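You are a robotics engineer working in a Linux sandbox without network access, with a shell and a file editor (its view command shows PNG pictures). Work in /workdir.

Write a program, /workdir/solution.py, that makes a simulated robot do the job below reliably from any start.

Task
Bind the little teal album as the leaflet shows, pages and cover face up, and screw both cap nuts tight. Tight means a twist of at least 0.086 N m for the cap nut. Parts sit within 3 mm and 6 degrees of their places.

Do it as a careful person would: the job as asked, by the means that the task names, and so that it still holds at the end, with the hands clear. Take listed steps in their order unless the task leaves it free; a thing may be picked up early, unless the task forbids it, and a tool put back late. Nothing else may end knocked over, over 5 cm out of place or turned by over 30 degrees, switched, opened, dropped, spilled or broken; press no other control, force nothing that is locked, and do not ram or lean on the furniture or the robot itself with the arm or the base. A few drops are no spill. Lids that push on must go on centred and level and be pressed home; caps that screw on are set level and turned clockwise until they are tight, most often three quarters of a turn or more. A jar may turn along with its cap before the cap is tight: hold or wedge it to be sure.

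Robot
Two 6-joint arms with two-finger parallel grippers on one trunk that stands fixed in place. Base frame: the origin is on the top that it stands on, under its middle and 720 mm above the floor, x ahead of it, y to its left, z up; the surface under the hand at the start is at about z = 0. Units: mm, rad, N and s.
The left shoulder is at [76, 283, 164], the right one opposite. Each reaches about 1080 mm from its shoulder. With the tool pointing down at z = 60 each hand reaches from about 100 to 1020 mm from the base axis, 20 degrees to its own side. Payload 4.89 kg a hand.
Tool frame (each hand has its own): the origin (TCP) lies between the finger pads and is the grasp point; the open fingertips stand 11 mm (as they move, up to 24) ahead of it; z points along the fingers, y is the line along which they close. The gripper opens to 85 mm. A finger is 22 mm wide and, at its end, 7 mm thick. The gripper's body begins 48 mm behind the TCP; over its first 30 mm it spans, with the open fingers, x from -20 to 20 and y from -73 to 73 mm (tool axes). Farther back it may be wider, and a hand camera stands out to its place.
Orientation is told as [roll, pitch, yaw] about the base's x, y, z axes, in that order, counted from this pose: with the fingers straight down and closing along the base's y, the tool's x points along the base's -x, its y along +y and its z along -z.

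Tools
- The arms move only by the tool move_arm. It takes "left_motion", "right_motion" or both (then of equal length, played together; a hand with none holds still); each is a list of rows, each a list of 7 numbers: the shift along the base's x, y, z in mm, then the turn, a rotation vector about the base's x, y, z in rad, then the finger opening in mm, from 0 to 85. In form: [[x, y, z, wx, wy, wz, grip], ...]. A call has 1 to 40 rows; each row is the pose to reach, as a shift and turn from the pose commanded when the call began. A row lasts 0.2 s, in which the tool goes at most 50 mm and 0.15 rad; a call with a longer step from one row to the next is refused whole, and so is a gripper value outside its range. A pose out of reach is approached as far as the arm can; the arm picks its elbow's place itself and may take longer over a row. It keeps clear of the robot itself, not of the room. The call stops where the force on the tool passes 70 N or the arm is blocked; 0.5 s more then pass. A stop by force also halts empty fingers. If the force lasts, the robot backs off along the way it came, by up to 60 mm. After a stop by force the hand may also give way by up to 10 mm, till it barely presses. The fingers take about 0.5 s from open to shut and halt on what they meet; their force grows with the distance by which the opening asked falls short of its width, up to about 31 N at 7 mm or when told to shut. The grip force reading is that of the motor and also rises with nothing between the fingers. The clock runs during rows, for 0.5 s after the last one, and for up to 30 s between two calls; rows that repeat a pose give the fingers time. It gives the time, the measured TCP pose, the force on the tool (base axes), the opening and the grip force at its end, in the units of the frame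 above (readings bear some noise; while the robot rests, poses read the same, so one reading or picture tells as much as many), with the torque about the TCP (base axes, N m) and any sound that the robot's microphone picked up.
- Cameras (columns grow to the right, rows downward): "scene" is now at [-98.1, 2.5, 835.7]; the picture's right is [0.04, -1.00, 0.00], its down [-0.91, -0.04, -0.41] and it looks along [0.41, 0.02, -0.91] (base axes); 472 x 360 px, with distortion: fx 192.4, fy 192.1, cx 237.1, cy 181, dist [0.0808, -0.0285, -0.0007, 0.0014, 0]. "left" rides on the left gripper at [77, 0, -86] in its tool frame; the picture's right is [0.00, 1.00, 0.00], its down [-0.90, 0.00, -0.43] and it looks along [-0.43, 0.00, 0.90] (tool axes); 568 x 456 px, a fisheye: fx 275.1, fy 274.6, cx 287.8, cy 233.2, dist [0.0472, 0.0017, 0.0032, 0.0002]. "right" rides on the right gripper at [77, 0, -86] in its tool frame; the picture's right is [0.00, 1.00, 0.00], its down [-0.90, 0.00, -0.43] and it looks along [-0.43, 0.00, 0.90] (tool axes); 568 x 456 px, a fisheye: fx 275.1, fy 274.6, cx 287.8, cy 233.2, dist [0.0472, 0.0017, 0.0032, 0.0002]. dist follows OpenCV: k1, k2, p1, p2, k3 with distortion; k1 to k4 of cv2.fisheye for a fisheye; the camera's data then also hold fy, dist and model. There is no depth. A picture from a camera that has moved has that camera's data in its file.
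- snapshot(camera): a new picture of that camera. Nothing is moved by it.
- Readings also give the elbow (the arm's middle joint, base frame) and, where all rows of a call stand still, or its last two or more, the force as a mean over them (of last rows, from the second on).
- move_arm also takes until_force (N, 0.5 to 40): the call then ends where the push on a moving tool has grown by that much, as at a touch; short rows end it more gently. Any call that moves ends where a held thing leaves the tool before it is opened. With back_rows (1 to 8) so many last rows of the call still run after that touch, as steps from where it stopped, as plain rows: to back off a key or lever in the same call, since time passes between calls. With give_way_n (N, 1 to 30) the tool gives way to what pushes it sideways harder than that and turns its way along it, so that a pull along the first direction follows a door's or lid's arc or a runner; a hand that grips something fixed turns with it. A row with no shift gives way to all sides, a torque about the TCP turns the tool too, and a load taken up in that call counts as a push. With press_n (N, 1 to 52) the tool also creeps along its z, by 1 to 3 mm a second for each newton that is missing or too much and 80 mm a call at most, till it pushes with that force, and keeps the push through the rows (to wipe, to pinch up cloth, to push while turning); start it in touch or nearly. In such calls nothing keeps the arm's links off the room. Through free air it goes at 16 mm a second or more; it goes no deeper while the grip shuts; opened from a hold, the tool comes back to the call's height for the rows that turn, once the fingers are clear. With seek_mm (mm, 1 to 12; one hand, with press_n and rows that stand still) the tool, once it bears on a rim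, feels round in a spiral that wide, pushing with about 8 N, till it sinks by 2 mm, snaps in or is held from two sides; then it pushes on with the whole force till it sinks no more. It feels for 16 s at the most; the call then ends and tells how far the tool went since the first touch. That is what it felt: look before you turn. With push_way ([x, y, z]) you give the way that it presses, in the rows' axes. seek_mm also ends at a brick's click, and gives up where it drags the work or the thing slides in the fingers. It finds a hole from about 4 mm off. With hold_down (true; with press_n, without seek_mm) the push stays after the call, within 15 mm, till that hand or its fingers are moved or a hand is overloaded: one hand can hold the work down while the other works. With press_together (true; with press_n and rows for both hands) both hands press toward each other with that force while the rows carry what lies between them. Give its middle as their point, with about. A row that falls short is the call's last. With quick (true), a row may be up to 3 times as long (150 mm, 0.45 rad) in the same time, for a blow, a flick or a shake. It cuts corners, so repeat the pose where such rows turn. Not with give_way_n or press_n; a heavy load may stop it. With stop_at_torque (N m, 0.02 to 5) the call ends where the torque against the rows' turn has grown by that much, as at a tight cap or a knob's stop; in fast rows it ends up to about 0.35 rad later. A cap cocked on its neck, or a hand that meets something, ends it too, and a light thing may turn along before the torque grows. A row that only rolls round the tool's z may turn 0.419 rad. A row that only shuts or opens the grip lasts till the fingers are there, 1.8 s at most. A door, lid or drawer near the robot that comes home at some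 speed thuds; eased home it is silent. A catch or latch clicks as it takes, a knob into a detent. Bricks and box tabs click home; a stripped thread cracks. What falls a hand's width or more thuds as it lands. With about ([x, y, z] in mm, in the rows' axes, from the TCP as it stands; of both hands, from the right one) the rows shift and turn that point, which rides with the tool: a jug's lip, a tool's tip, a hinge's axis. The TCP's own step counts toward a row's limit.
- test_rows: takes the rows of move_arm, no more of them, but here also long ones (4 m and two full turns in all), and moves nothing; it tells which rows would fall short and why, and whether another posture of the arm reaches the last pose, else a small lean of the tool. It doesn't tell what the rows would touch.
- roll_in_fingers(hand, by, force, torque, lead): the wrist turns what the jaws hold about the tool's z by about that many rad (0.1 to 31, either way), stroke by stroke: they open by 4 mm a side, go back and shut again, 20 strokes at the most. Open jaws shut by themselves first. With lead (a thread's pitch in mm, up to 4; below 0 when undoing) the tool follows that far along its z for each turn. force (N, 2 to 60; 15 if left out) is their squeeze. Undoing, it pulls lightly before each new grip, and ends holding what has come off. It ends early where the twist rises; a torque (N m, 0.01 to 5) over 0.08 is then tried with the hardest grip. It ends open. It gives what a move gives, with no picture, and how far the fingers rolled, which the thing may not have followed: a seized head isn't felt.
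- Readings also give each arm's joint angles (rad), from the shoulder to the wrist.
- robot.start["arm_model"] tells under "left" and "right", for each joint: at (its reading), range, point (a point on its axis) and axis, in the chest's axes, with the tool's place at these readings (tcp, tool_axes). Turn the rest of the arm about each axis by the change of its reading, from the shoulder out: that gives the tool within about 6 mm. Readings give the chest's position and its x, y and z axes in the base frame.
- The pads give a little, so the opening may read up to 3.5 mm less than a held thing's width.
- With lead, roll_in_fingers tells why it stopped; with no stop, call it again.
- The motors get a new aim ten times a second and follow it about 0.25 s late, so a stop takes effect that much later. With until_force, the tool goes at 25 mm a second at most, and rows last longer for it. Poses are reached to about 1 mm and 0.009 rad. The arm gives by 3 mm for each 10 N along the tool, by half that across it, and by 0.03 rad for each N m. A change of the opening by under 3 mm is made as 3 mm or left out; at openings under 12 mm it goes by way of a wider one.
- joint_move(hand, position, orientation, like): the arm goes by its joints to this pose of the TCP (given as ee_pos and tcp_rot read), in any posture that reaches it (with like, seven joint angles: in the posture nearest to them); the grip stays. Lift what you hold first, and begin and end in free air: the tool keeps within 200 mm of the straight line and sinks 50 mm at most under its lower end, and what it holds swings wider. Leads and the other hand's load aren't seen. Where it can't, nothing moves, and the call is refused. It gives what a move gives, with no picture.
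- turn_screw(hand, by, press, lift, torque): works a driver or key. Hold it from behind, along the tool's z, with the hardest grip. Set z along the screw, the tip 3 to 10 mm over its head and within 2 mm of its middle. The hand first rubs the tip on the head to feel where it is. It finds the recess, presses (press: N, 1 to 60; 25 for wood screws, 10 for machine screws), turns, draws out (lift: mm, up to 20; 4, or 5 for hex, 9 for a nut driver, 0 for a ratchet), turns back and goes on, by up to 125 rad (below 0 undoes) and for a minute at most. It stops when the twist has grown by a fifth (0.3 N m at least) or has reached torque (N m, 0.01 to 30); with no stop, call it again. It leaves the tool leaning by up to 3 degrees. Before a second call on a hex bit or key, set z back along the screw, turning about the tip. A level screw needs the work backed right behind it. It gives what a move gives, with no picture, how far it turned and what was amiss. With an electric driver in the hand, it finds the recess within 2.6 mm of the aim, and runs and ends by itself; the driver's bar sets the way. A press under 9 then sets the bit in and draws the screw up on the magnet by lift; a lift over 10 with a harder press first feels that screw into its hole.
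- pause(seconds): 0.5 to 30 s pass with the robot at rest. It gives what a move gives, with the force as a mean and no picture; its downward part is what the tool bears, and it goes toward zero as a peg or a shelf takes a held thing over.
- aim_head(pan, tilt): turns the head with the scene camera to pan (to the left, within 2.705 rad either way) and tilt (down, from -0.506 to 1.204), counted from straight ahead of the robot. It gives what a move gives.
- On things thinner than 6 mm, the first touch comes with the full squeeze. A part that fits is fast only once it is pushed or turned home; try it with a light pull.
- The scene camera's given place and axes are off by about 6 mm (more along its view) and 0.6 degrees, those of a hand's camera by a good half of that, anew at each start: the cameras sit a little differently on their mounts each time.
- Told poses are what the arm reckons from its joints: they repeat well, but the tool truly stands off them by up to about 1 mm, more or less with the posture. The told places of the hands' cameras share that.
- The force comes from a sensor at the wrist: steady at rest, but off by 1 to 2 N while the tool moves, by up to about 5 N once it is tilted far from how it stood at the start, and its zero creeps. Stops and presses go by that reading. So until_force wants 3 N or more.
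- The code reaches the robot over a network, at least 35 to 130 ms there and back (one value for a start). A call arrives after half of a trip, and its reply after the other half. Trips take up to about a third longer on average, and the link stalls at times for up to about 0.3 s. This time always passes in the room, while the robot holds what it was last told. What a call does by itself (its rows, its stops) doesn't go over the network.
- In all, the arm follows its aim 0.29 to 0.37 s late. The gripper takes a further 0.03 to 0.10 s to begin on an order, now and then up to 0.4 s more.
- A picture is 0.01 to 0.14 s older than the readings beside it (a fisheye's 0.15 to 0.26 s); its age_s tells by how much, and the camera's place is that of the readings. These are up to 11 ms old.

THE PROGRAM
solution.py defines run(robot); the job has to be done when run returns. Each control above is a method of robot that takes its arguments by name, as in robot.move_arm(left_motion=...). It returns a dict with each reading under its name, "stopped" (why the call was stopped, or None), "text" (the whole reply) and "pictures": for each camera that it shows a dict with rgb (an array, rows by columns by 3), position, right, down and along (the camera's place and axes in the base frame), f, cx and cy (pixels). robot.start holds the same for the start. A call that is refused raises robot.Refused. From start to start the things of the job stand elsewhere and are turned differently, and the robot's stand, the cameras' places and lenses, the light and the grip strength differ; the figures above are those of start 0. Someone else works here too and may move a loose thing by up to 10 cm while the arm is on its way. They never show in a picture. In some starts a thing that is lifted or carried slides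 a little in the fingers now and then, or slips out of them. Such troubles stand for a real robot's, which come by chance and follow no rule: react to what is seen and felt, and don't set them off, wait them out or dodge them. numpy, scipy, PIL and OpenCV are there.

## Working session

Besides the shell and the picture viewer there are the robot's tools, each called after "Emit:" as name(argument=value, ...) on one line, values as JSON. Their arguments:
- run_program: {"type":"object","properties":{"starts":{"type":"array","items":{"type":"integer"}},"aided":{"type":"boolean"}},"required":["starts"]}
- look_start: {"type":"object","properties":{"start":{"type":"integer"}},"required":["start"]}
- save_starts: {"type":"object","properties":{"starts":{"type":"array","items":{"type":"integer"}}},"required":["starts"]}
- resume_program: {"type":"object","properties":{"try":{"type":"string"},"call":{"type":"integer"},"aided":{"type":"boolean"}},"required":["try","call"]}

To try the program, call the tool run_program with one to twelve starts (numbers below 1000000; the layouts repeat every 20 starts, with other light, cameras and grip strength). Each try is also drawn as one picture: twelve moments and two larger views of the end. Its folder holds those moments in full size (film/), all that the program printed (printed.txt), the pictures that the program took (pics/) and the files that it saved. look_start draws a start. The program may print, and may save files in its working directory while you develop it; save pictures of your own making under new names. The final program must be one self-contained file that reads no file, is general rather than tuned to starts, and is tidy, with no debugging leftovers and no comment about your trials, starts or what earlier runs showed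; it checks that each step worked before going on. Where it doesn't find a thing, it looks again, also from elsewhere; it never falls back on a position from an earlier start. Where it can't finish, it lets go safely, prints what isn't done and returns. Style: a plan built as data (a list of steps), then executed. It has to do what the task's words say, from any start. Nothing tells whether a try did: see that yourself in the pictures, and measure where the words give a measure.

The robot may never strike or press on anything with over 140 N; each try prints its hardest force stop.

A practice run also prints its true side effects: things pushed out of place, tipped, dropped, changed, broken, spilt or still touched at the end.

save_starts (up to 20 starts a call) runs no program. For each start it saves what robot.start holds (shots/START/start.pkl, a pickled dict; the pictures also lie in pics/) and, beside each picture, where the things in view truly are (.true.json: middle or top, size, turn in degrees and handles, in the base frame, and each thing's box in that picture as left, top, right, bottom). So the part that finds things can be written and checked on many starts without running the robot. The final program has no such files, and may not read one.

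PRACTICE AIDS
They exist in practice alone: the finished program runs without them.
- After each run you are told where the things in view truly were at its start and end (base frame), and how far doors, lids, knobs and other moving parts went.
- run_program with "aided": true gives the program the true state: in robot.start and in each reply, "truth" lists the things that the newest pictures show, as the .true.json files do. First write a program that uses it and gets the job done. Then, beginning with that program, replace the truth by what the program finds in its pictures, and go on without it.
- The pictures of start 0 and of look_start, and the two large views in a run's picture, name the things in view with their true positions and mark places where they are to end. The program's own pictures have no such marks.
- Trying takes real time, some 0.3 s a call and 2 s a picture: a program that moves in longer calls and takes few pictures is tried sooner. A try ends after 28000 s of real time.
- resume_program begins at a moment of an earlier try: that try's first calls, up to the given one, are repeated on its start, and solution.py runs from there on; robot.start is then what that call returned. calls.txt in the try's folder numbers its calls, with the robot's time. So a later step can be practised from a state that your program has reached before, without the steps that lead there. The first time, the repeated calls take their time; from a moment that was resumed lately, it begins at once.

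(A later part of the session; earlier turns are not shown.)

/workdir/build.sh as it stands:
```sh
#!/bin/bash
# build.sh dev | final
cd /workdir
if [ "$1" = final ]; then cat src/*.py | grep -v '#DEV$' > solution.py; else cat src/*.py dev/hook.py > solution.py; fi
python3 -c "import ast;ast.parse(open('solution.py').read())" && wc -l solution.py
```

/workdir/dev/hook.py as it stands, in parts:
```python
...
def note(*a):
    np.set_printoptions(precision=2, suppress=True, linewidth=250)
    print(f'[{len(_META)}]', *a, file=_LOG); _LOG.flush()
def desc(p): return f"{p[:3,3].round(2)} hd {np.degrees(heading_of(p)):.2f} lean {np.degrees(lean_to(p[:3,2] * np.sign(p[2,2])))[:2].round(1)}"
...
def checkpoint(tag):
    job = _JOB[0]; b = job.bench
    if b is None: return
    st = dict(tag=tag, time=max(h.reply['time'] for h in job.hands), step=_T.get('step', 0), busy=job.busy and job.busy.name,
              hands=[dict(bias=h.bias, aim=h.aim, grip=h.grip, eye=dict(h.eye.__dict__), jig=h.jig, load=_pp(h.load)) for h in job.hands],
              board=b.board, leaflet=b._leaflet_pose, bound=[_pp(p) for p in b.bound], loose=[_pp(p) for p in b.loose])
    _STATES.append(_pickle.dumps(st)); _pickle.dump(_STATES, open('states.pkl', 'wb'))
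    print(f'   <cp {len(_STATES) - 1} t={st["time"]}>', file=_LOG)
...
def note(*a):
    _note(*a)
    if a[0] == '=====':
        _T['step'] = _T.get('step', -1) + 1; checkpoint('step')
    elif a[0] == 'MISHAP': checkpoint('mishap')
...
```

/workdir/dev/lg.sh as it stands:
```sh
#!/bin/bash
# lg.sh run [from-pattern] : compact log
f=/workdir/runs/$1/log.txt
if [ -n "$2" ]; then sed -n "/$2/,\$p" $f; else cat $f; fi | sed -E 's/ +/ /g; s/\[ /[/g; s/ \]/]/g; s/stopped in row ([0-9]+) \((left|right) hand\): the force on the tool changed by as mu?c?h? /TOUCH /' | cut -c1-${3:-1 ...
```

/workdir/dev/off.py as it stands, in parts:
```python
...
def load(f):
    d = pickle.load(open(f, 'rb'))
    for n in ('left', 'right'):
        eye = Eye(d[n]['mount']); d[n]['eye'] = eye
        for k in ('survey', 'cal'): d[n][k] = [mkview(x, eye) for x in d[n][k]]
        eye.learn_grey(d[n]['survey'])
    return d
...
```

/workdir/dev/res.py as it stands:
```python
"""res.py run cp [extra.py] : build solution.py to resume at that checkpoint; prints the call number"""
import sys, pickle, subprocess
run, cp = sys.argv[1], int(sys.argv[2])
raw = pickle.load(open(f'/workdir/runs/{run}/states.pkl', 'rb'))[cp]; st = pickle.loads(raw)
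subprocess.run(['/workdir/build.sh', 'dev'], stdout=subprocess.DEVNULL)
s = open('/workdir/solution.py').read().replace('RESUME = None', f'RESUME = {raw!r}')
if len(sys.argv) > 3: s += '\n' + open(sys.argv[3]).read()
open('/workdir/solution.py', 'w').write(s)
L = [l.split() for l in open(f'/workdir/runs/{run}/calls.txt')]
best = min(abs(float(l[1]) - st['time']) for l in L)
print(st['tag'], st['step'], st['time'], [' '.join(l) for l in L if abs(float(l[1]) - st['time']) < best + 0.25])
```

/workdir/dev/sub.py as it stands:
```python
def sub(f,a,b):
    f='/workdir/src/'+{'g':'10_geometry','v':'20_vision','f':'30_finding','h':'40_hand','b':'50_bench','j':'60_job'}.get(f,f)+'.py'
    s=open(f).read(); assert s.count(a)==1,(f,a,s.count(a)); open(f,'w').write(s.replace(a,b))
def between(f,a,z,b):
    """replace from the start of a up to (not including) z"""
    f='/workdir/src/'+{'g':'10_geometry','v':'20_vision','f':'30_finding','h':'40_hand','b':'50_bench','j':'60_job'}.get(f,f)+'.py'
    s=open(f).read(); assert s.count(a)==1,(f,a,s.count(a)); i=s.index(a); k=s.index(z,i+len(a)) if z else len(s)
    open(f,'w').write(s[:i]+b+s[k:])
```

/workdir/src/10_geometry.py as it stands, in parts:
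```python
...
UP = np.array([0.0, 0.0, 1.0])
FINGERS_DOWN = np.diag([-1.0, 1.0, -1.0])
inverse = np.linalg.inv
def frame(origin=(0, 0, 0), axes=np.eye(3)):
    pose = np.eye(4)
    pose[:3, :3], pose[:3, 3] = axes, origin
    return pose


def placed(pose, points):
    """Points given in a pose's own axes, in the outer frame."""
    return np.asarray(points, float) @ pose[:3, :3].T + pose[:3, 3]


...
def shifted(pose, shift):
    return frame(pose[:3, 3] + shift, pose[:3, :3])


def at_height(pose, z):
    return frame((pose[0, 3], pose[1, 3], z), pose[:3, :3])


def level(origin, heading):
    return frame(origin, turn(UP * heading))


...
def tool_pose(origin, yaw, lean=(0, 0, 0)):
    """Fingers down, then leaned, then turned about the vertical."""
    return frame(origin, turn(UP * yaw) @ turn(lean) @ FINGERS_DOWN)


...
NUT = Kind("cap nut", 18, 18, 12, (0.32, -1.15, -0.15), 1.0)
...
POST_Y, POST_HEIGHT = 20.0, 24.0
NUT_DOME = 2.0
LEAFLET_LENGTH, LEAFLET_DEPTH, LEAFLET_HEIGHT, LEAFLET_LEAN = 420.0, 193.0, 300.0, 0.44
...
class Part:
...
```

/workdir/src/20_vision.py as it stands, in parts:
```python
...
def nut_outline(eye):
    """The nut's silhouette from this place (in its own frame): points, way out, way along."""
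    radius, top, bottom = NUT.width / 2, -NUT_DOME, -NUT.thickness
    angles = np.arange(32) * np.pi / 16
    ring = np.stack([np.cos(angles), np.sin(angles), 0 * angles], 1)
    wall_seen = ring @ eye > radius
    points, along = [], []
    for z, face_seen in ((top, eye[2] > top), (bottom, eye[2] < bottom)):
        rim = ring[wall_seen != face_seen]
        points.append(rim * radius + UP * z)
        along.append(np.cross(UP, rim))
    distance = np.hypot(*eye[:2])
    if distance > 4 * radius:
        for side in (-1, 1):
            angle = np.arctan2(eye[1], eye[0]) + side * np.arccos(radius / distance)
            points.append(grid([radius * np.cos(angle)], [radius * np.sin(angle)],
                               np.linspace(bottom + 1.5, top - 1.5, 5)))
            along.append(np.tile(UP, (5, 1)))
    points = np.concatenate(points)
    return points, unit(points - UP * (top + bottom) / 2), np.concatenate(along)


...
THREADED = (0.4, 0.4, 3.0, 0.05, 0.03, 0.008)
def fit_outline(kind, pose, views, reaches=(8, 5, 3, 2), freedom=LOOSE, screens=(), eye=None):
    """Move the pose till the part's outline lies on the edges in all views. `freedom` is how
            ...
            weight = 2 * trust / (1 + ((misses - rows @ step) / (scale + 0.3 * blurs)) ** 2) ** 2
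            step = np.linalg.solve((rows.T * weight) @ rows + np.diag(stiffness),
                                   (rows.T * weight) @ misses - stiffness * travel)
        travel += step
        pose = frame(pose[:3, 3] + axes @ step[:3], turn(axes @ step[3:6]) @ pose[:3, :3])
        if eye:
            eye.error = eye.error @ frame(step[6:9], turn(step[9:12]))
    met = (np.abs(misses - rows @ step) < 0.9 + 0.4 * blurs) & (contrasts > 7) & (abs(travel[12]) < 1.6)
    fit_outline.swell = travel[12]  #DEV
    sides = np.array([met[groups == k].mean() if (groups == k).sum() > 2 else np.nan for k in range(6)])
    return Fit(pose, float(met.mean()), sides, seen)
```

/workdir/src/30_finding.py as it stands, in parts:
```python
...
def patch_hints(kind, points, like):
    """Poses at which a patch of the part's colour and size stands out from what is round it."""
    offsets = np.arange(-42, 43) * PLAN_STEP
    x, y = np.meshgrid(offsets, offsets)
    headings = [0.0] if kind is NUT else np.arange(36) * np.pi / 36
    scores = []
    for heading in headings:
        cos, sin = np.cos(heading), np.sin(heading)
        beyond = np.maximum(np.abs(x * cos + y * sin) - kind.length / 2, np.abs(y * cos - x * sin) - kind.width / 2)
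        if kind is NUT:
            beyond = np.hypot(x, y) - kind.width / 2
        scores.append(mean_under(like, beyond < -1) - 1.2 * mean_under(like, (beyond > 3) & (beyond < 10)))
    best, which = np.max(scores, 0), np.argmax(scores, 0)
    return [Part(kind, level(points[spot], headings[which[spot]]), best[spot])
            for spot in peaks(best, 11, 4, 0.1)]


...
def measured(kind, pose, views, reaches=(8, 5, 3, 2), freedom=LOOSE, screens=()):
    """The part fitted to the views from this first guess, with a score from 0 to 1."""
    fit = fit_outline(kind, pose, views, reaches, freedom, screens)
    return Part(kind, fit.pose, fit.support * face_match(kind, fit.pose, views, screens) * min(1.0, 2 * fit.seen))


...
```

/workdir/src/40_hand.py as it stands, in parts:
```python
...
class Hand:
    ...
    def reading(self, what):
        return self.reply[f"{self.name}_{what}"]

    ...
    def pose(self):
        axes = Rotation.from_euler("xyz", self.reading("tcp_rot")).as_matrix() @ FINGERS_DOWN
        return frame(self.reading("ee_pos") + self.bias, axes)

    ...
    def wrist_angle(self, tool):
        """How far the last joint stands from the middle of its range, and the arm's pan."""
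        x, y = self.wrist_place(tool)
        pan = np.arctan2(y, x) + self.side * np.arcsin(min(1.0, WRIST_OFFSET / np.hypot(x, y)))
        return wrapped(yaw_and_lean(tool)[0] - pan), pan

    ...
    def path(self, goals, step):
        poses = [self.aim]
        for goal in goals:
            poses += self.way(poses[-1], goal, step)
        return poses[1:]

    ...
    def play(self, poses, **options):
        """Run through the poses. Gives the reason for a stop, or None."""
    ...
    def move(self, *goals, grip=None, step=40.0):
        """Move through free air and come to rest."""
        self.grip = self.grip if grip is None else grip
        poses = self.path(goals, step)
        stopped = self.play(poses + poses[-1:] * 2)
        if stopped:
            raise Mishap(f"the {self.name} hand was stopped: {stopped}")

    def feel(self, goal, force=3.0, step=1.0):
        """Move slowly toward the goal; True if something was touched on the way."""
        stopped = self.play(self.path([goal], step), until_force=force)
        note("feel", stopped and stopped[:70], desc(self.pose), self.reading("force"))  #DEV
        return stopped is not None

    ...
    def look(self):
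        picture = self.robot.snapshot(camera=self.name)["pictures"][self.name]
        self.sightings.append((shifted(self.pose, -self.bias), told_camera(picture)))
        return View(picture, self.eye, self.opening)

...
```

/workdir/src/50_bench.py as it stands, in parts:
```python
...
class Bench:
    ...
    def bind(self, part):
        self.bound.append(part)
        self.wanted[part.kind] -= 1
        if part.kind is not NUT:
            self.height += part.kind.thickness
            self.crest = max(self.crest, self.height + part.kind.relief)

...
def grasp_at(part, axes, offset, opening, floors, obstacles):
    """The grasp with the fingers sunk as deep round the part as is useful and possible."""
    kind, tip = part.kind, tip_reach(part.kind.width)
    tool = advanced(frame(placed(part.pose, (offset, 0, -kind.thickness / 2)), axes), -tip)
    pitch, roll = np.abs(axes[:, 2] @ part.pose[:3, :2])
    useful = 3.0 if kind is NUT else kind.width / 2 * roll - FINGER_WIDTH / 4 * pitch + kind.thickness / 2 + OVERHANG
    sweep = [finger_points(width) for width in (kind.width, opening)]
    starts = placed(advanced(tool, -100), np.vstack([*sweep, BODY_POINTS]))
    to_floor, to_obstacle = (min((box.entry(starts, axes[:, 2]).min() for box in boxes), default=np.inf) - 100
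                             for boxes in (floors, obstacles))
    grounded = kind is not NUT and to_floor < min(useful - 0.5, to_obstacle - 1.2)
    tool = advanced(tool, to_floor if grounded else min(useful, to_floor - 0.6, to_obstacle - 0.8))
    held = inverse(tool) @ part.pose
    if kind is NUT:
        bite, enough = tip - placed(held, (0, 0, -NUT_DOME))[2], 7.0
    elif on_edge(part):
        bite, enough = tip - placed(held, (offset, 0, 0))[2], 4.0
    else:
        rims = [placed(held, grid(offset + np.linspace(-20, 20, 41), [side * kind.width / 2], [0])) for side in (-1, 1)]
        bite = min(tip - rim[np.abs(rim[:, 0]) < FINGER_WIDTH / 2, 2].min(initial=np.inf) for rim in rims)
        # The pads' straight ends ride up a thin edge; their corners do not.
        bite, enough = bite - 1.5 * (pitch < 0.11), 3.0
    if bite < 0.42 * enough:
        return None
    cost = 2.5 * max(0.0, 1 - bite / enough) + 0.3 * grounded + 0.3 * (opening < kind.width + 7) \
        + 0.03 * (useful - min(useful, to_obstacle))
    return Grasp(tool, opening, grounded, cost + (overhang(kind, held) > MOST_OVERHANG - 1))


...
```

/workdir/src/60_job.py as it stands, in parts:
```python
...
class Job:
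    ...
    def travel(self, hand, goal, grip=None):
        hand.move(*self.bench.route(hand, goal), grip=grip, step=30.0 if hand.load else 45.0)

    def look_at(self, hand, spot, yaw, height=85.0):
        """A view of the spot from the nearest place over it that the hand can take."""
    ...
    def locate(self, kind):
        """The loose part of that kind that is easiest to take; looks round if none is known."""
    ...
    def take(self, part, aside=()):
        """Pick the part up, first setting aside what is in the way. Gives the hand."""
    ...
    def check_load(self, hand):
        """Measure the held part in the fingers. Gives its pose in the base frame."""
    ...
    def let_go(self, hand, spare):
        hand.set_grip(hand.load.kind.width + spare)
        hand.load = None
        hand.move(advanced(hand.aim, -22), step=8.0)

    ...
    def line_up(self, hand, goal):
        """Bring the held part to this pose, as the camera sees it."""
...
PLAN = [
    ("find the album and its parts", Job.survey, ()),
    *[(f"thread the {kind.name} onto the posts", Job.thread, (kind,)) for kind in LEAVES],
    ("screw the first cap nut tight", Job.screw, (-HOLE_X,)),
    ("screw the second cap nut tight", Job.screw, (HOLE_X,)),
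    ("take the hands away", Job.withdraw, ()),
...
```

```bash
cd /workdir; python3 - <<'EOF'
import sys; sys.path.insert(0,'/workdir/dev')
from sub import *
sub('g','NUT_DOME = 2.0','NUT_DOME, NUT_CHAMFER = 3.5, 1.5')
sub('v','NUT.width / 2, -NUT_DOME, -NUT.thickness','NUT.width / 2, -NUT_DOME, NUT_CHAMFER - NUT.thickness')
sub('v','    fit_outline.swell = travel[12]  #DEV\n','')
sub('b','-NUT_DOME))[2], 7.0','-NUT_DOME))[2], 5.4')
sub('f','''    return [Part(kind, level(points[spot], headings[which[spot]]), best[spot])''','''    return [Part(kind, level(points[spot] + UP * NUT_DOME * (kind is NUT), headings[which[spot]]), best[spot])''')
EOF
cat > /tmp/x.py <<'EOF'
def _screw(self, post_x):
    nut = self.locate(NUT)
    hand = self.take(nut)
    tip = placed(hand.jig, (post_x, POST_Y, POST_HEIGHT))
    tool = tool_pose(tip, hand.wrist_angle(frame(tip, FINGERS_DOWN))[1])
    over = frame(tip + UP * (NUT.thickness + 2.5), tool[:3, :3] @ hand.load.pose[:3, :3])
    self.travel(hand, shifted(over @ inverse(hand.load.pose), UP * 8))
    self.line_up(hand, over)
    checkpoint('over')
    def rep(t): note(t, 'bottom-tip', round((hand.pose @ hand.load.pose)[2, 3] - NUT.thickness - tip[2],2), desc(hand.pose), hand.reading("force"), hand.reading("moment"), hand.opening, '|', hand.reply['stopped'], '|', {k: v for k, v in hand.reply.items() if k not in ("truth", "pictures", "text", "stopped","taken") and not k.startswith(("left_", "right_", "chest", "head"))})
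    hand.feel(shifted(hand.aim, UP * -14), force=4.0, step=0.7); rep('down')
    hand.look()
    for _ in range(8):
        hand.reply = self.robot.roll_in_fingers(hand=hand.name, by=6.3, force=20.0, torque=0.12, lead=0.8)
        hand.aim, hand.grip = hand.pose, hand.opening
        rep('roll'); hand.look()
        note([t for t in hand.reply.get('truth', []) if 'nut' in str(t)])
        if hand.reply['stopped']: break
    self.let_go(hand, 12.0)
    view = self.look_at(hand, tip, 0.0, 55)
    nut = measured(NUT, frame(placed(hand.jig, (post_x, POST_Y, self.bench.height + NUT.thickness))), [view], freedom=THREADED)
    note("nut", desc(nut.pose), round(nut.score, 2))
    self.bench.bind(nut)
PLAN[7] = (PLAN[7][0], _screw, PLAN[7][2]); del PLAN[8]
EOF
grep -A1 'screw the first' runs/021_start18/log.txt; python3 dev/res.py 021_start18 6 /tmp/x.py
```

```text
[62] ===== screw the first cap nut tight
   <cp 6 t=345.8>
step 7 345.8 ['178 345.8 s move_arm', '179 345.9 s snapshot']
```

Emit:
resume_program(try="021_start18", call=179, aided=true)

```text
start 18: the program ran to its end; ended at 578 s after 40 calls; force stops 0; side effects: none; picture: runs/022_start18/film.png
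truly, at the start (base frame, mm): yellow album page middle [380.0, -216.0, 16.0], turned 48.0 degrees; spacer strip middle [251.0, 177.0, 12.0], turned -16.0 degrees; pink album page middle [468.0, 238.0, 8.0], turned 111.0 degrees; spacer strip middle [332.0, -360.0, 18.0], turned 144.0 degrees; cream album page middle [421.0, 76.0, 15.0], turned -94.0 degrees; front cover middle [290.0, -395.0, 18.0], turned -88.0 degrees; cap nut middle [324.0, 61.0, 12.0], turned -175.0 degrees; cap nut middle [245.0, -242.0, 12.0], turned -68.0 degrees; album leaflet middle [570.0, -65.0, 133.0], turned -90.0 degrees; quilt square middle [818.0, -382.0, 160.0], its own corners [[973.0, -210.0, 160.0], [669.0, -228.0, 163.0], [674.0, -534.0, 161.0], [977.0, -518.0, 167.0]], 100% lying open; ironing board middle [820.0, -350.0, -281.0], turned -90.0 degrees; album project board middle [340.0, -65.0, 8.0], turned -90.0 degrees; iron heat dial middle [820.0, 45.0, 238.0], turned to 0.0 degrees (shut 0.0, open 270.0); back cover middle [300.0, -65.0, 20.0], turned -90.0 degrees; iron middle [820.0, 60.0, 235.0], turned -90.0 degrees
truly, at the end (base frame, mm): yellow album page middle [301.0, -66.0, 11.0], turned -90.0 degrees; spacer strip middle [321.0, -66.0, 13.0], turned -90.0 degrees; pink album page middle [301.0, -66.0, 17.0], turned -90.0 degrees; spacer strip middle [320.0, -66.0, 18.0], turned -90.0 degrees; cream album page middle [301.0, -66.0, 20.0], turned -90.0 degrees; front cover middle [301.0, -66.0, 23.0], turned -90.0 degrees; cap nut middle [324.0, 61.0, 12.0], turned -175.0 degrees; cap nut middle [320.0, -26.0, 30.0], turned -66.0 degrees
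truly, parts that move: iron heat dial turns from 0 (shut) to 270 (open) degrees: 0 at the start, 0 to 0 on the way, 0 at the end
The album is bound.
```

```bash
cd /workdir; dev/lg.sh 022_start18 '' 520
```

```text
[0] ===== screw the first cap nut tight
 <cp 0 t=345.9>
[2] shifted cap nut [244.3 -240.19 12.31] hd -0.00 lean [0. 0.] to [247.39 -242.56 13.39] hd 0.00 lean [0. 0.] 0.88
[2] inspect cap nut [245.12 -242.35 18.2] hd 0.00 lean [0. -0.] 0.9
[2] grasp [245.12 -242.35 33.26] hd -165.00 lean [0. -0.] open 26.0 grounded False cost 0.15
[3] last look [245.08 -242.5 18.03] hd 0.00 lean [-0. -0.] 0.93
[3] feel None [245.21 -243.23 37.2] hd -164.70 lean [-0. 0.1] [0.1, -0.4, 0.3]
[3] feel None [245.11 -242.43 33.6] hd -164.70 lean [-0. 0.1] [0.2, -0.3, 0.0]
[3] gripped opening 17.5 force 19.8 [0.4, -0.5, 0.5] short 0.34
[4] in hand [-0.09 -0.22 -15.32] hd 0.00 lean [-0. -0.1] 0.93 was [-0.04 0. -15.3] hd 0.00 lean [0. -0.1] opening 17.5
[5] in hand [-0.1 -0.13 -15.33] hd 0.00 lean [-0. -0.1] 0.88 was [-0.09 -0.22 -15.32] hd 0.00 lean [-0. -0.1] opening 17.5
[5] line up [-0.31 0.47 0.32] nudge [0. 0. 0.]
[6] in hand [-0.09 -0.08 -15.32] hd 0.00 lean [-0. -0.1] 0.88 was [-0.1 -0.13 -15.33] hd 0.00 lean [-0. -0.1] opening 17.5
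[6] line up [0.8 0.23 0.02] nudge [-0.19 0.28 0.]
[7] in hand [-0.09 -0.07 -15.33] hd 0.00 lean [-0. -0.1] 0.86 was [-0.09 -0.08 -15.32] hd 0.00 lean [-0. -0.1] opening 17.5
[7] line up [-0.11 0.31 0.21] nudge [0.29 0.42 0.]
 <cp 1 t=377.1>
[7] feel TOUCH [320.61 -25.53 56.3] hd -140.01 lean [-0. -0.2] [0.1, -0.4, 0.5]
[7] down bottom-tip -4.13 [320.61 -25.53 56.3] hd -140.01 lean [-0. -0.2] [0.1, -0.4, 0.5] [0.1, -0.01, 0.01] 17.5 | TOUCH as was asked; the commanded pose now lies on the row's line, as far along as the tool got | {'time': 380.4, "right joints allow a turn about the tool's z of": [2.967, -2.967], 'stopped in row 13 (right hand)': "the force on the tool changed by as much as was asked; the commanded pose now lies on the row's line, as far along as the tool got"}
[8] roll bottom-tip -5.23 [320.51 -25.13 55.2] hd -140.52 lean [0.1 -0.1] [0.2, -0.2, 0.3] [0.03, 0.02, -0.02] 26.4 | None | {'time': 409.1, 'fingers rolled': 6.301, 'strokes': 4}
[9] [{'name': 'cap nut', 'centre': [324.0, 61.0, 12.0], 'size': [18.0, 18.0, 12.0], 'yaw': -175.0, 'tilt': 0, 'foot_top_z': [6.0, 18.0]}, {'name': 'cap nut', 'centre': [320.0, -25.0, 34.0], 'size': [18.0, 18.0, 12.0], 'yaw': -43.0, 'tilt': 0, 'foot_top_z': [28.0, 41.0]}]
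[9] roll bottom-tip -6.33 [320.01 -25.43 54.1] hd -141.61 lean [-0. -0.7] [0.6, -0.8, 0.4] [0.12, 0.06, 0.0] 26.4 | None | {'time': 438.3, 'fingers rolled': 6.301, 'strokes': 4}
[10] [{'name': 'cap nut', 'centre': [324.0, 61.0, 12.0], 'size': [18.0, 18.0, 12.0], 'yaw': -175.0, 'tilt': 0, 'foot_top_z': [6.0, 18.0]}, {'name': 'cap nut', 'centre': [320.0, -25.0, 34.0], 'size': [18.0, 18.0, 12.0], 'yaw': -45.0, 'tilt': 0, 'foot_top_z': [28.0, 40.0]}]
[10] roll bottom-tip -6.63 [319.81 -25.73 53.8] hd -142.47 lean [0.1 -0.8] [0.4, 0.2, 0.0] [-0.04, 0.04, 0.0] 27.7 | None | {'time': 467.2, 'fingers rolled': 6.301, 'strokes': 4}
[11] [{'name': 'cap nut', 'centre': [324.0, 61.0, 12.0], 'size': [18.0, 18.0, 12.0], 'yaw': -175.0, 'tilt': 0, 'foot_top_z': [6.0, 18.0]}, {'name': 'cap nut', 'centre': [321.0, -25.0, 33.0], 'size': [18.0, 18.0, 12.0], 'yaw': -46.0, 'tilt': 0, 'foot_top_z': [27.0, 39.0]}]
[11] roll bottom-tip -7.03 [320.61 -25.83 53.4] hd -143.50 lean [-0.1 -1.] [0.6, -0.1, -0.5] [0.01, 0.07, -0.01] 26.4 | None | {'time': 497.1, 'fingers rolled': 6.301, 'strokes': 4}
[12] [{'name': 'cap nut', 'centre': [324.0, 61.0, 12.0], 'size': [18.0, 18.0, 12.0], 'yaw': -175.0, 'tilt': 0, 'foot_top_z': [6.0, 18.0]}, {'name': 'cap nut', 'centre': [321.0, -26.0, 32.0], 'size': [18.0, 18.0, 12.0], 'yaw': -47.0, 'tilt': 0, 'foot_top_z': [26.0, 38.0]}]
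[12] roll bottom-tip -7.43 [320.41 -26.13 53.] hd -144.19 lean [-0.1 -1.] [0.3, -0.7, 0.2] [0.11, 0.03, 0.01] 26.4 | None | {'time': 526.3, 'fingers rolled': 6.301, 'strokes': 4}
[13] [{'name': 'cap nut', 'centre': [324.0, 61.0, 12.0], 'size': [18.0, 18.0, 12.0], 'yaw': -175.0, 'tilt': 0, 'foot_top_z': [6.0, 18.0]}, {'name': 'cap nut', 'centre': [321.0, -26.0, 31.0], 'size': [18.0, 18.0, 12.0], 'yaw': -47.0, 'tilt': 0, 'foot_top_z': [25.0, 37.0]}]
[13] roll bottom-tip -7.73 [320.11 -26.33 52.7] hd -144.88 lean [-0.2 -1.1] [0.1, -0.2, -0.5] [0.03, 0.01, -0.01] 26.4 | None | {'time': 555.2, 'fingers rolled': 6.301, 'strokes': 4}
[14] [{'name': 'cap nut', 'centre': [324.0, 61.0, 12.0], 'size': [18.0, 18.0, 12.0], 'yaw': -175.0, 'tilt': 0, 'foot_top_z': [6.0, 18.0]}, {'name': 'cap nut', 'centre': [321.0, -26.0, 30.0], 'size': [18.0, 18.0, 12.0], 'yaw': -48.0, 'tilt': 0, 'foot_top_z': [24.0, 36.0]}]
[14] roll bottom-tip -7.73 [319.61 -25.93 52.7] hd -161.38 lean [-0.3 -1.2] [0.2, -0.1, -0.4] [0.02, 0.01, 0.0] 27.1 | the twist at the wrist rose to the torque asked for | {'time': 568.1, 'fingers rolled': 0.017, 'strokes': 2}
[15] [{'name': 'cap nut', 'centre': [324.0, 61.0, 12.0], 'size': [18.0, 18.0, 12.0], 'yaw': -175.0, 'tilt': 0, 'foot_top_z': [6.0, 18.0]}, {'name': 'cap nut', 'centre': [320.0, -26.0, 30.0], 'size': [18.0, 18.0, 12.0], 'yaw': -66.0, 'tilt': 0, 'foot_top_z': [24.0, 36.0]}]
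[16] nut [320.27 -25.98 36.92] hd 0.00 lean [-0. -0.] 0.79
[16] ===== take the hands away
 <cp 2 t=574.1>
```

```bash
cd /workdir; cat > /tmp/x.py <<'EOF'
def _screw(self, post_x):
    hand = self.busy
    tip = placed(hand.jig, (post_x, POST_Y, POST_HEIGHT))
    def rep(t): note(t, 'bottom-tip', round((hand.pose @ hand.load.pose)[2, 3] - NUT.thickness - tip[2],2), 'off', ((hand.pose @ hand.load.pose)[:2, 3] - tip[:2]), hand.reading("force"), hand.reading("moment"), hand.opening, '|', (hand.reply['stopped'] or '')[:60], '|', {k: v for k, v in hand.reply.items() if k not in ("truth", "pictures", "text", "stopped","taken") and not k.startswith(("left", "right", "chest", "head","stopped"))})
    home = hand.aim
    for off in ((1,0),(0,-1.5),(-2,0),(0,2.5),(3.5,0)):
        hand.move(shifted(home,(*off,0)),step=3)
        hand.play(hand.path([shifted(hand.aim, UP * -10)],0.7), until_force=4.0); rep(f'down {off}')
        if off==(3.5,0):
            hand.play([hand.aim]*3, press_n=8, seek_mm=5); rep('seek'); note(hand.reply['text'][-300:])
        hand.move(at_height(hand.aim,home[2,3]),step=2); self.check_load(hand)
    hand.move(home)
    hand.play(hand.path([shifted(hand.aim, UP * -10)],0.7), until_force=4.0); rep('down')
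    for by,tq in ((31,0.12),(31,0.12),(3,0.12),(3,0.16),(3,0.22),(3,0.3),(3,0.45),(3,0.7)):
        hand.reply = self.robot.roll_in_fingers(hand=hand.name, by=by, force=20.0, torque=tq, lead=0.8)
        hand.aim, hand.grip = hand.pose, hand.opening
        rep(f'roll {tq}'); r=self.robot.snapshot(camera=hand.name)
        note(desc(hand.pose),[(t['centre'],t['yaw']) for t in r.get('truth', []) if 'nut' in str(t)][-1:])
    self.let_go(hand, 12.0)
PLAN[7] = (PLAN[7][0], _screw, PLAN[7][2]); del PLAN[8]
EOF
python3 dev/res.py 022_start18 1 /tmp/x.py; python3 - <<'EOF'
import pickle
st=pickle.loads(pickle.load(open('/workdir/runs/022_start18/states.pkl','rb'))[1]); print(st['step'])
EOF
```

```text
over 7 377.1 ['197 377.1 s move_arm', '198 377.1 s snapshot']
7
```

Emit:
resume_program(try="022_start18", call=198, aided=true)

```text
start 18: the program ran to its end; ended at 667 s after 42 calls; force stops 0; side effects: none; picture: runs/023_start18/film.png
truly, at the start (base frame, mm): yellow album page middle [380.0, -216.0, 16.0], turned 48.0 degrees; spacer strip middle [251.0, 177.0, 12.0], turned -16.0 degrees; pink album page middle [468.0, 238.0, 8.0], turned 111.0 degrees; spacer strip middle [332.0, -360.0, 18.0], turned 144.0 degrees; cream album page middle [421.0, 76.0, 15.0], turned -94.0 degrees; front cover middle [290.0, -395.0, 18.0], turned -88.0 degrees; cap nut middle [324.0, 61.0, 12.0], turned -175.0 degrees; cap nut middle [245.0, -242.0, 12.0], turned -68.0 degrees; album leaflet middle [570.0, -65.0, 133.0], turned -90.0 degrees; quilt square middle [818.0, -382.0, 160.0], its own corners [[973.0, -210.0, 160.0], [669.0, -228.0, 163.0], [674.0, -534.0, 161.0], [977.0, -518.0, 167.0]], 100% lying open; ironing board middle [820.0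, -350.0, -281.0], turned -90.0 degrees; album project board middle [340.0, -65.0, 8.0], turned -90.0 degrees; iron heat dial middle [820.0, 45.0, 238.0], turned to 0.0 degrees (shut 0.0, open 270.0); back cover middle [300.0, -65.0, 20.0], turned -90.0 degrees; iron middle [820.0, 60.0, 235.0], turned -90.0 degrees
truly, at the end (base frame, mm): yellow album page middle [260.0, 26.0, 14.0], turned 126.0 degrees; spacer strip middle [244.0, 14.0, 15.0], turned 126.0 degrees; pink album page middle [260.0, 26.0, 19.0], turned 126.0 degrees; spacer strip middle [244.0, 15.0, 20.0], turned 126.0 degrees; cream album page middle [260.0, 26.0, 22.0], turned 126.0 degrees; front cover middle [260.0, 27.0, 25.0], turned 126.0 degrees; cap nut middle [324.0, 60.0, 12.0], turned -175.0 degrees; cap nut middle [268.0, -17.0, 34.0], turned 114.0 degrees
truly, parts that move: iron heat dial turns from 0 (shut) to 270 (open) degrees: 0 at the start, 0 to 0 on the way, 0 at the end
The album is bound.
```

```bash
cd /workdir; dev/lg.sh 023_start18 '' 420 | grep -v 'in hand'
```

```text
[0] ===== screw the first cap nut tight
 <cp 0 t=377.1>
[0] down (1, 0) bottom-tip -0.73 off [1.19 0.08] [0.0, 0.3, -1.1] [-0.04, -0.01, -0.01] 17.5 | stopped in row 9 (right hand): the force on the tool changed | {'time': 380.8}
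[1] down (0, -1.5) bottom-tip -4.02 off [0.08 -0.46] [0.8, -0.1, 1.0] [0.03, 0.07, -0.01] 17.5 | stopped in row 14 (right hand): the force on the tool change | {'time': 387.3}
[2] down (-2, 0) bottom-tip -3.75 off [-1.13 -0.23] [0.5, -0.4, 0.6] [0.13, 0.03, 0.01] 18.2 | stopped in row 13 (right hand): the force on the tool change | {'time': 393.9}
[3] down (0, 2.5) bottom-tip -1.67 off [0.26 2.56] [-0.1, -0.6, 0.2] [0.12, -0.05, 0.0] 18.2 | stopped in row 10 (right hand): the force on the tool change | {'time': 400.2}
[4] down (3.5, 0) bottom-tip -1.16 off [3.58 0.18] [-0.1, 0.5, 0.3] [-0.08, -0.04, -0.01] 17.5 | stopped in row 10 (right hand): the force on the tool change | {'time': 406.2}
[4] seek bottom-tip -3.36 off [0.73 0.44] [0.6, -1.6, -0.1] [0.15, 0.05, 0.01] 17.5 | stopped in row 3 (right hand): it sank and bears again, or i | {'time': 415.3, 'the right tool went since the first touch': [-3.0, 0.5, -1.8]}
[4] ce the first touch: [-3.0, 0.5, -1.8]
chest position: [0.1, 0.1, 164.1]
chest axes: [[1.0, 0.0001, 0.0], [-0.0001, 1.0, 0.0], [0.0, 0.0, 1.0]]
head pan, tilt: [-0.129, 1.072]
stopped in row 3 (right hand): it sank and bears again, or is held from two sides; the commanded pose is now the measured one
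[5] down bottom-tip -3.06 off [1.38 0.06] [0.4, 0.1, 0.6] [0.03, 0.06, 0.01] 17.5 | stopped in row 12 (right hand): the force on the tool change | {'time': 421.6}
[5] roll 0.12 bottom-tip -5.86 off [1.27 0.95] [0.2, 0.0, 0.0] [0.01, 0.02, -0.01] 27.7 | | {'time': 485.4, 'fingers rolled': 18.326, 'strokes': 7}
[5] [321.91 -23.93 54.2] hd 71.02 lean [-0.1 0.] [([322.0, -25.0, 36.0], -10.0)]
[5] roll 0.12 bottom-tip -7.36 off [-0.04 1.85] [0.5, -0.3, -0.3] [0.03, 0.07, 0.0] 26.4 | | {'time': 546.5, 'fingers rolled': 15.708, 'strokes': 6}
[5] [320.61 -23.13 52.7] hd 71.31 lean [0.3 0.1] [([321.0, -22.0, 34.0], 170.0)]
[5] roll 0.12 bottom-tip -7.66 off [0.82 3.32] [0.0, -0.5, -0.5] [0.08, 0.0, 0.0] 26.4 | | {'time': 569.9, 'fingers rolled': 3.002, 'strokes': 3}
[5] [321.41 -21.63 52.4] hd 79.50 lean [0.3 0.2] [([321.0, -22.0, 34.0], -2.0)]
[5] roll 0.16 bottom-tip -7.86 off [0.35 2.5] [-0.4, 0.1, -0.6] [-0.01, -0.05, -0.02] 26.7 | the twist at the wrist rose to the torque asked for | {'time': 601.8, 'fingers rolled': 2.601, 'strokes': 4}
[5] [320.61 -22.33 52.2] hd 104.48 lean [0.1 0.1] [([320.0, -22.0, 33.0], 164.0)]
[5] roll 0.22 bottom-tip -7.76 off [0.03 2.48] [0.4, 0.1, -0.2] [-0.01, 0.06, 0.0] 27.7 | the twist at the wrist rose to the torque asked for | {'time': 613.9, 'fingers rolled': 0.209, 'strokes': 2}
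[5] [320.51 -22.33 52.3] hd 86.38 lean [-0.1 0.1] [([320.0, -23.0, 33.0], 146.0)]
[5] roll 0.3 bottom-tip -5.76 off [-15.76 0.71] [0.7, 0.2, -0.8] [-0.02, 0.1, 0.0] 27.1 | the twist at the wrist rose to the torque asked for | {'time': 639.9, 'fingers rolled': 1.309, 'strokes': 2}
[5] [303.91 -24.43 54.3] hd 175.19 lean [-0.7 0.5] [([293.0, -24.0, 33.0], 126.0)]
[5] roll 0.45 bottom-tip -8.26 off [-15.56 0.77] [0.6, 0.0, -0.3] [0.01, 0.09, 0.0] 0.0 | the grip shut on nothing | {'time': 656.3, 'fingers rolled': 0.297, 'strokes': 1}
[5] [304.21 -24.13 51.8] hd 157.60 lean [-0.8 0.5] [([267.0, -17.0, 34.0], 112.0)]
[5] roll 0.7 bottom-tip -8.26 off [-15.56 0.77] [0.5, 0.2, -0.2] [-0.02, 0.06, 0.0] 0.0 | the jaws are shut, and hold nothing | {'time': 658.6, 'fingers rolled': 0.0, 'strokes': 0}
[5] [304.21 -24.13 51.8] hd 157.60 lean [-0.8 0.5] [([267.0, -17.0, 34.0], 112.0)]
[5] ===== take the hands away
 <cp 1 t=662.5>
```

```bash
cd /workdir; ls runs/023_start18/pics/*.png | tail -14 | xargs -n1 basename | tr '\n' ' '; python3 - <<'EOF'
import glob,cv2,numpy as np
F=sorted(glob.glob('/workdir/runs/023_start18/pics/*_right.png'),key=lambda f:int(f.split('/')[-1].split('_')[0]))[-13:-1]
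ims=[]
for f in F:
    im=cv2.imread(f)[40:400,104:464].copy(); cv2.putText(im,f.split('/')[-1],(5,15),0,0.5,(0,255,255),1); ims.append(im)
cv2.imwrite('/workdir/m.png',np.vstack([np.hstack(ims[i:i+4]) for i in (0,4,8)]))
EOF
```

```text
235_right.png 239_right.png 244_right.png 248_right.png 252_right.png 258_right.png 263_right.png 266_right.png 268_right.png 271_right.png 273_right.png 276_right.png 278_right.png 280_right.png 
```

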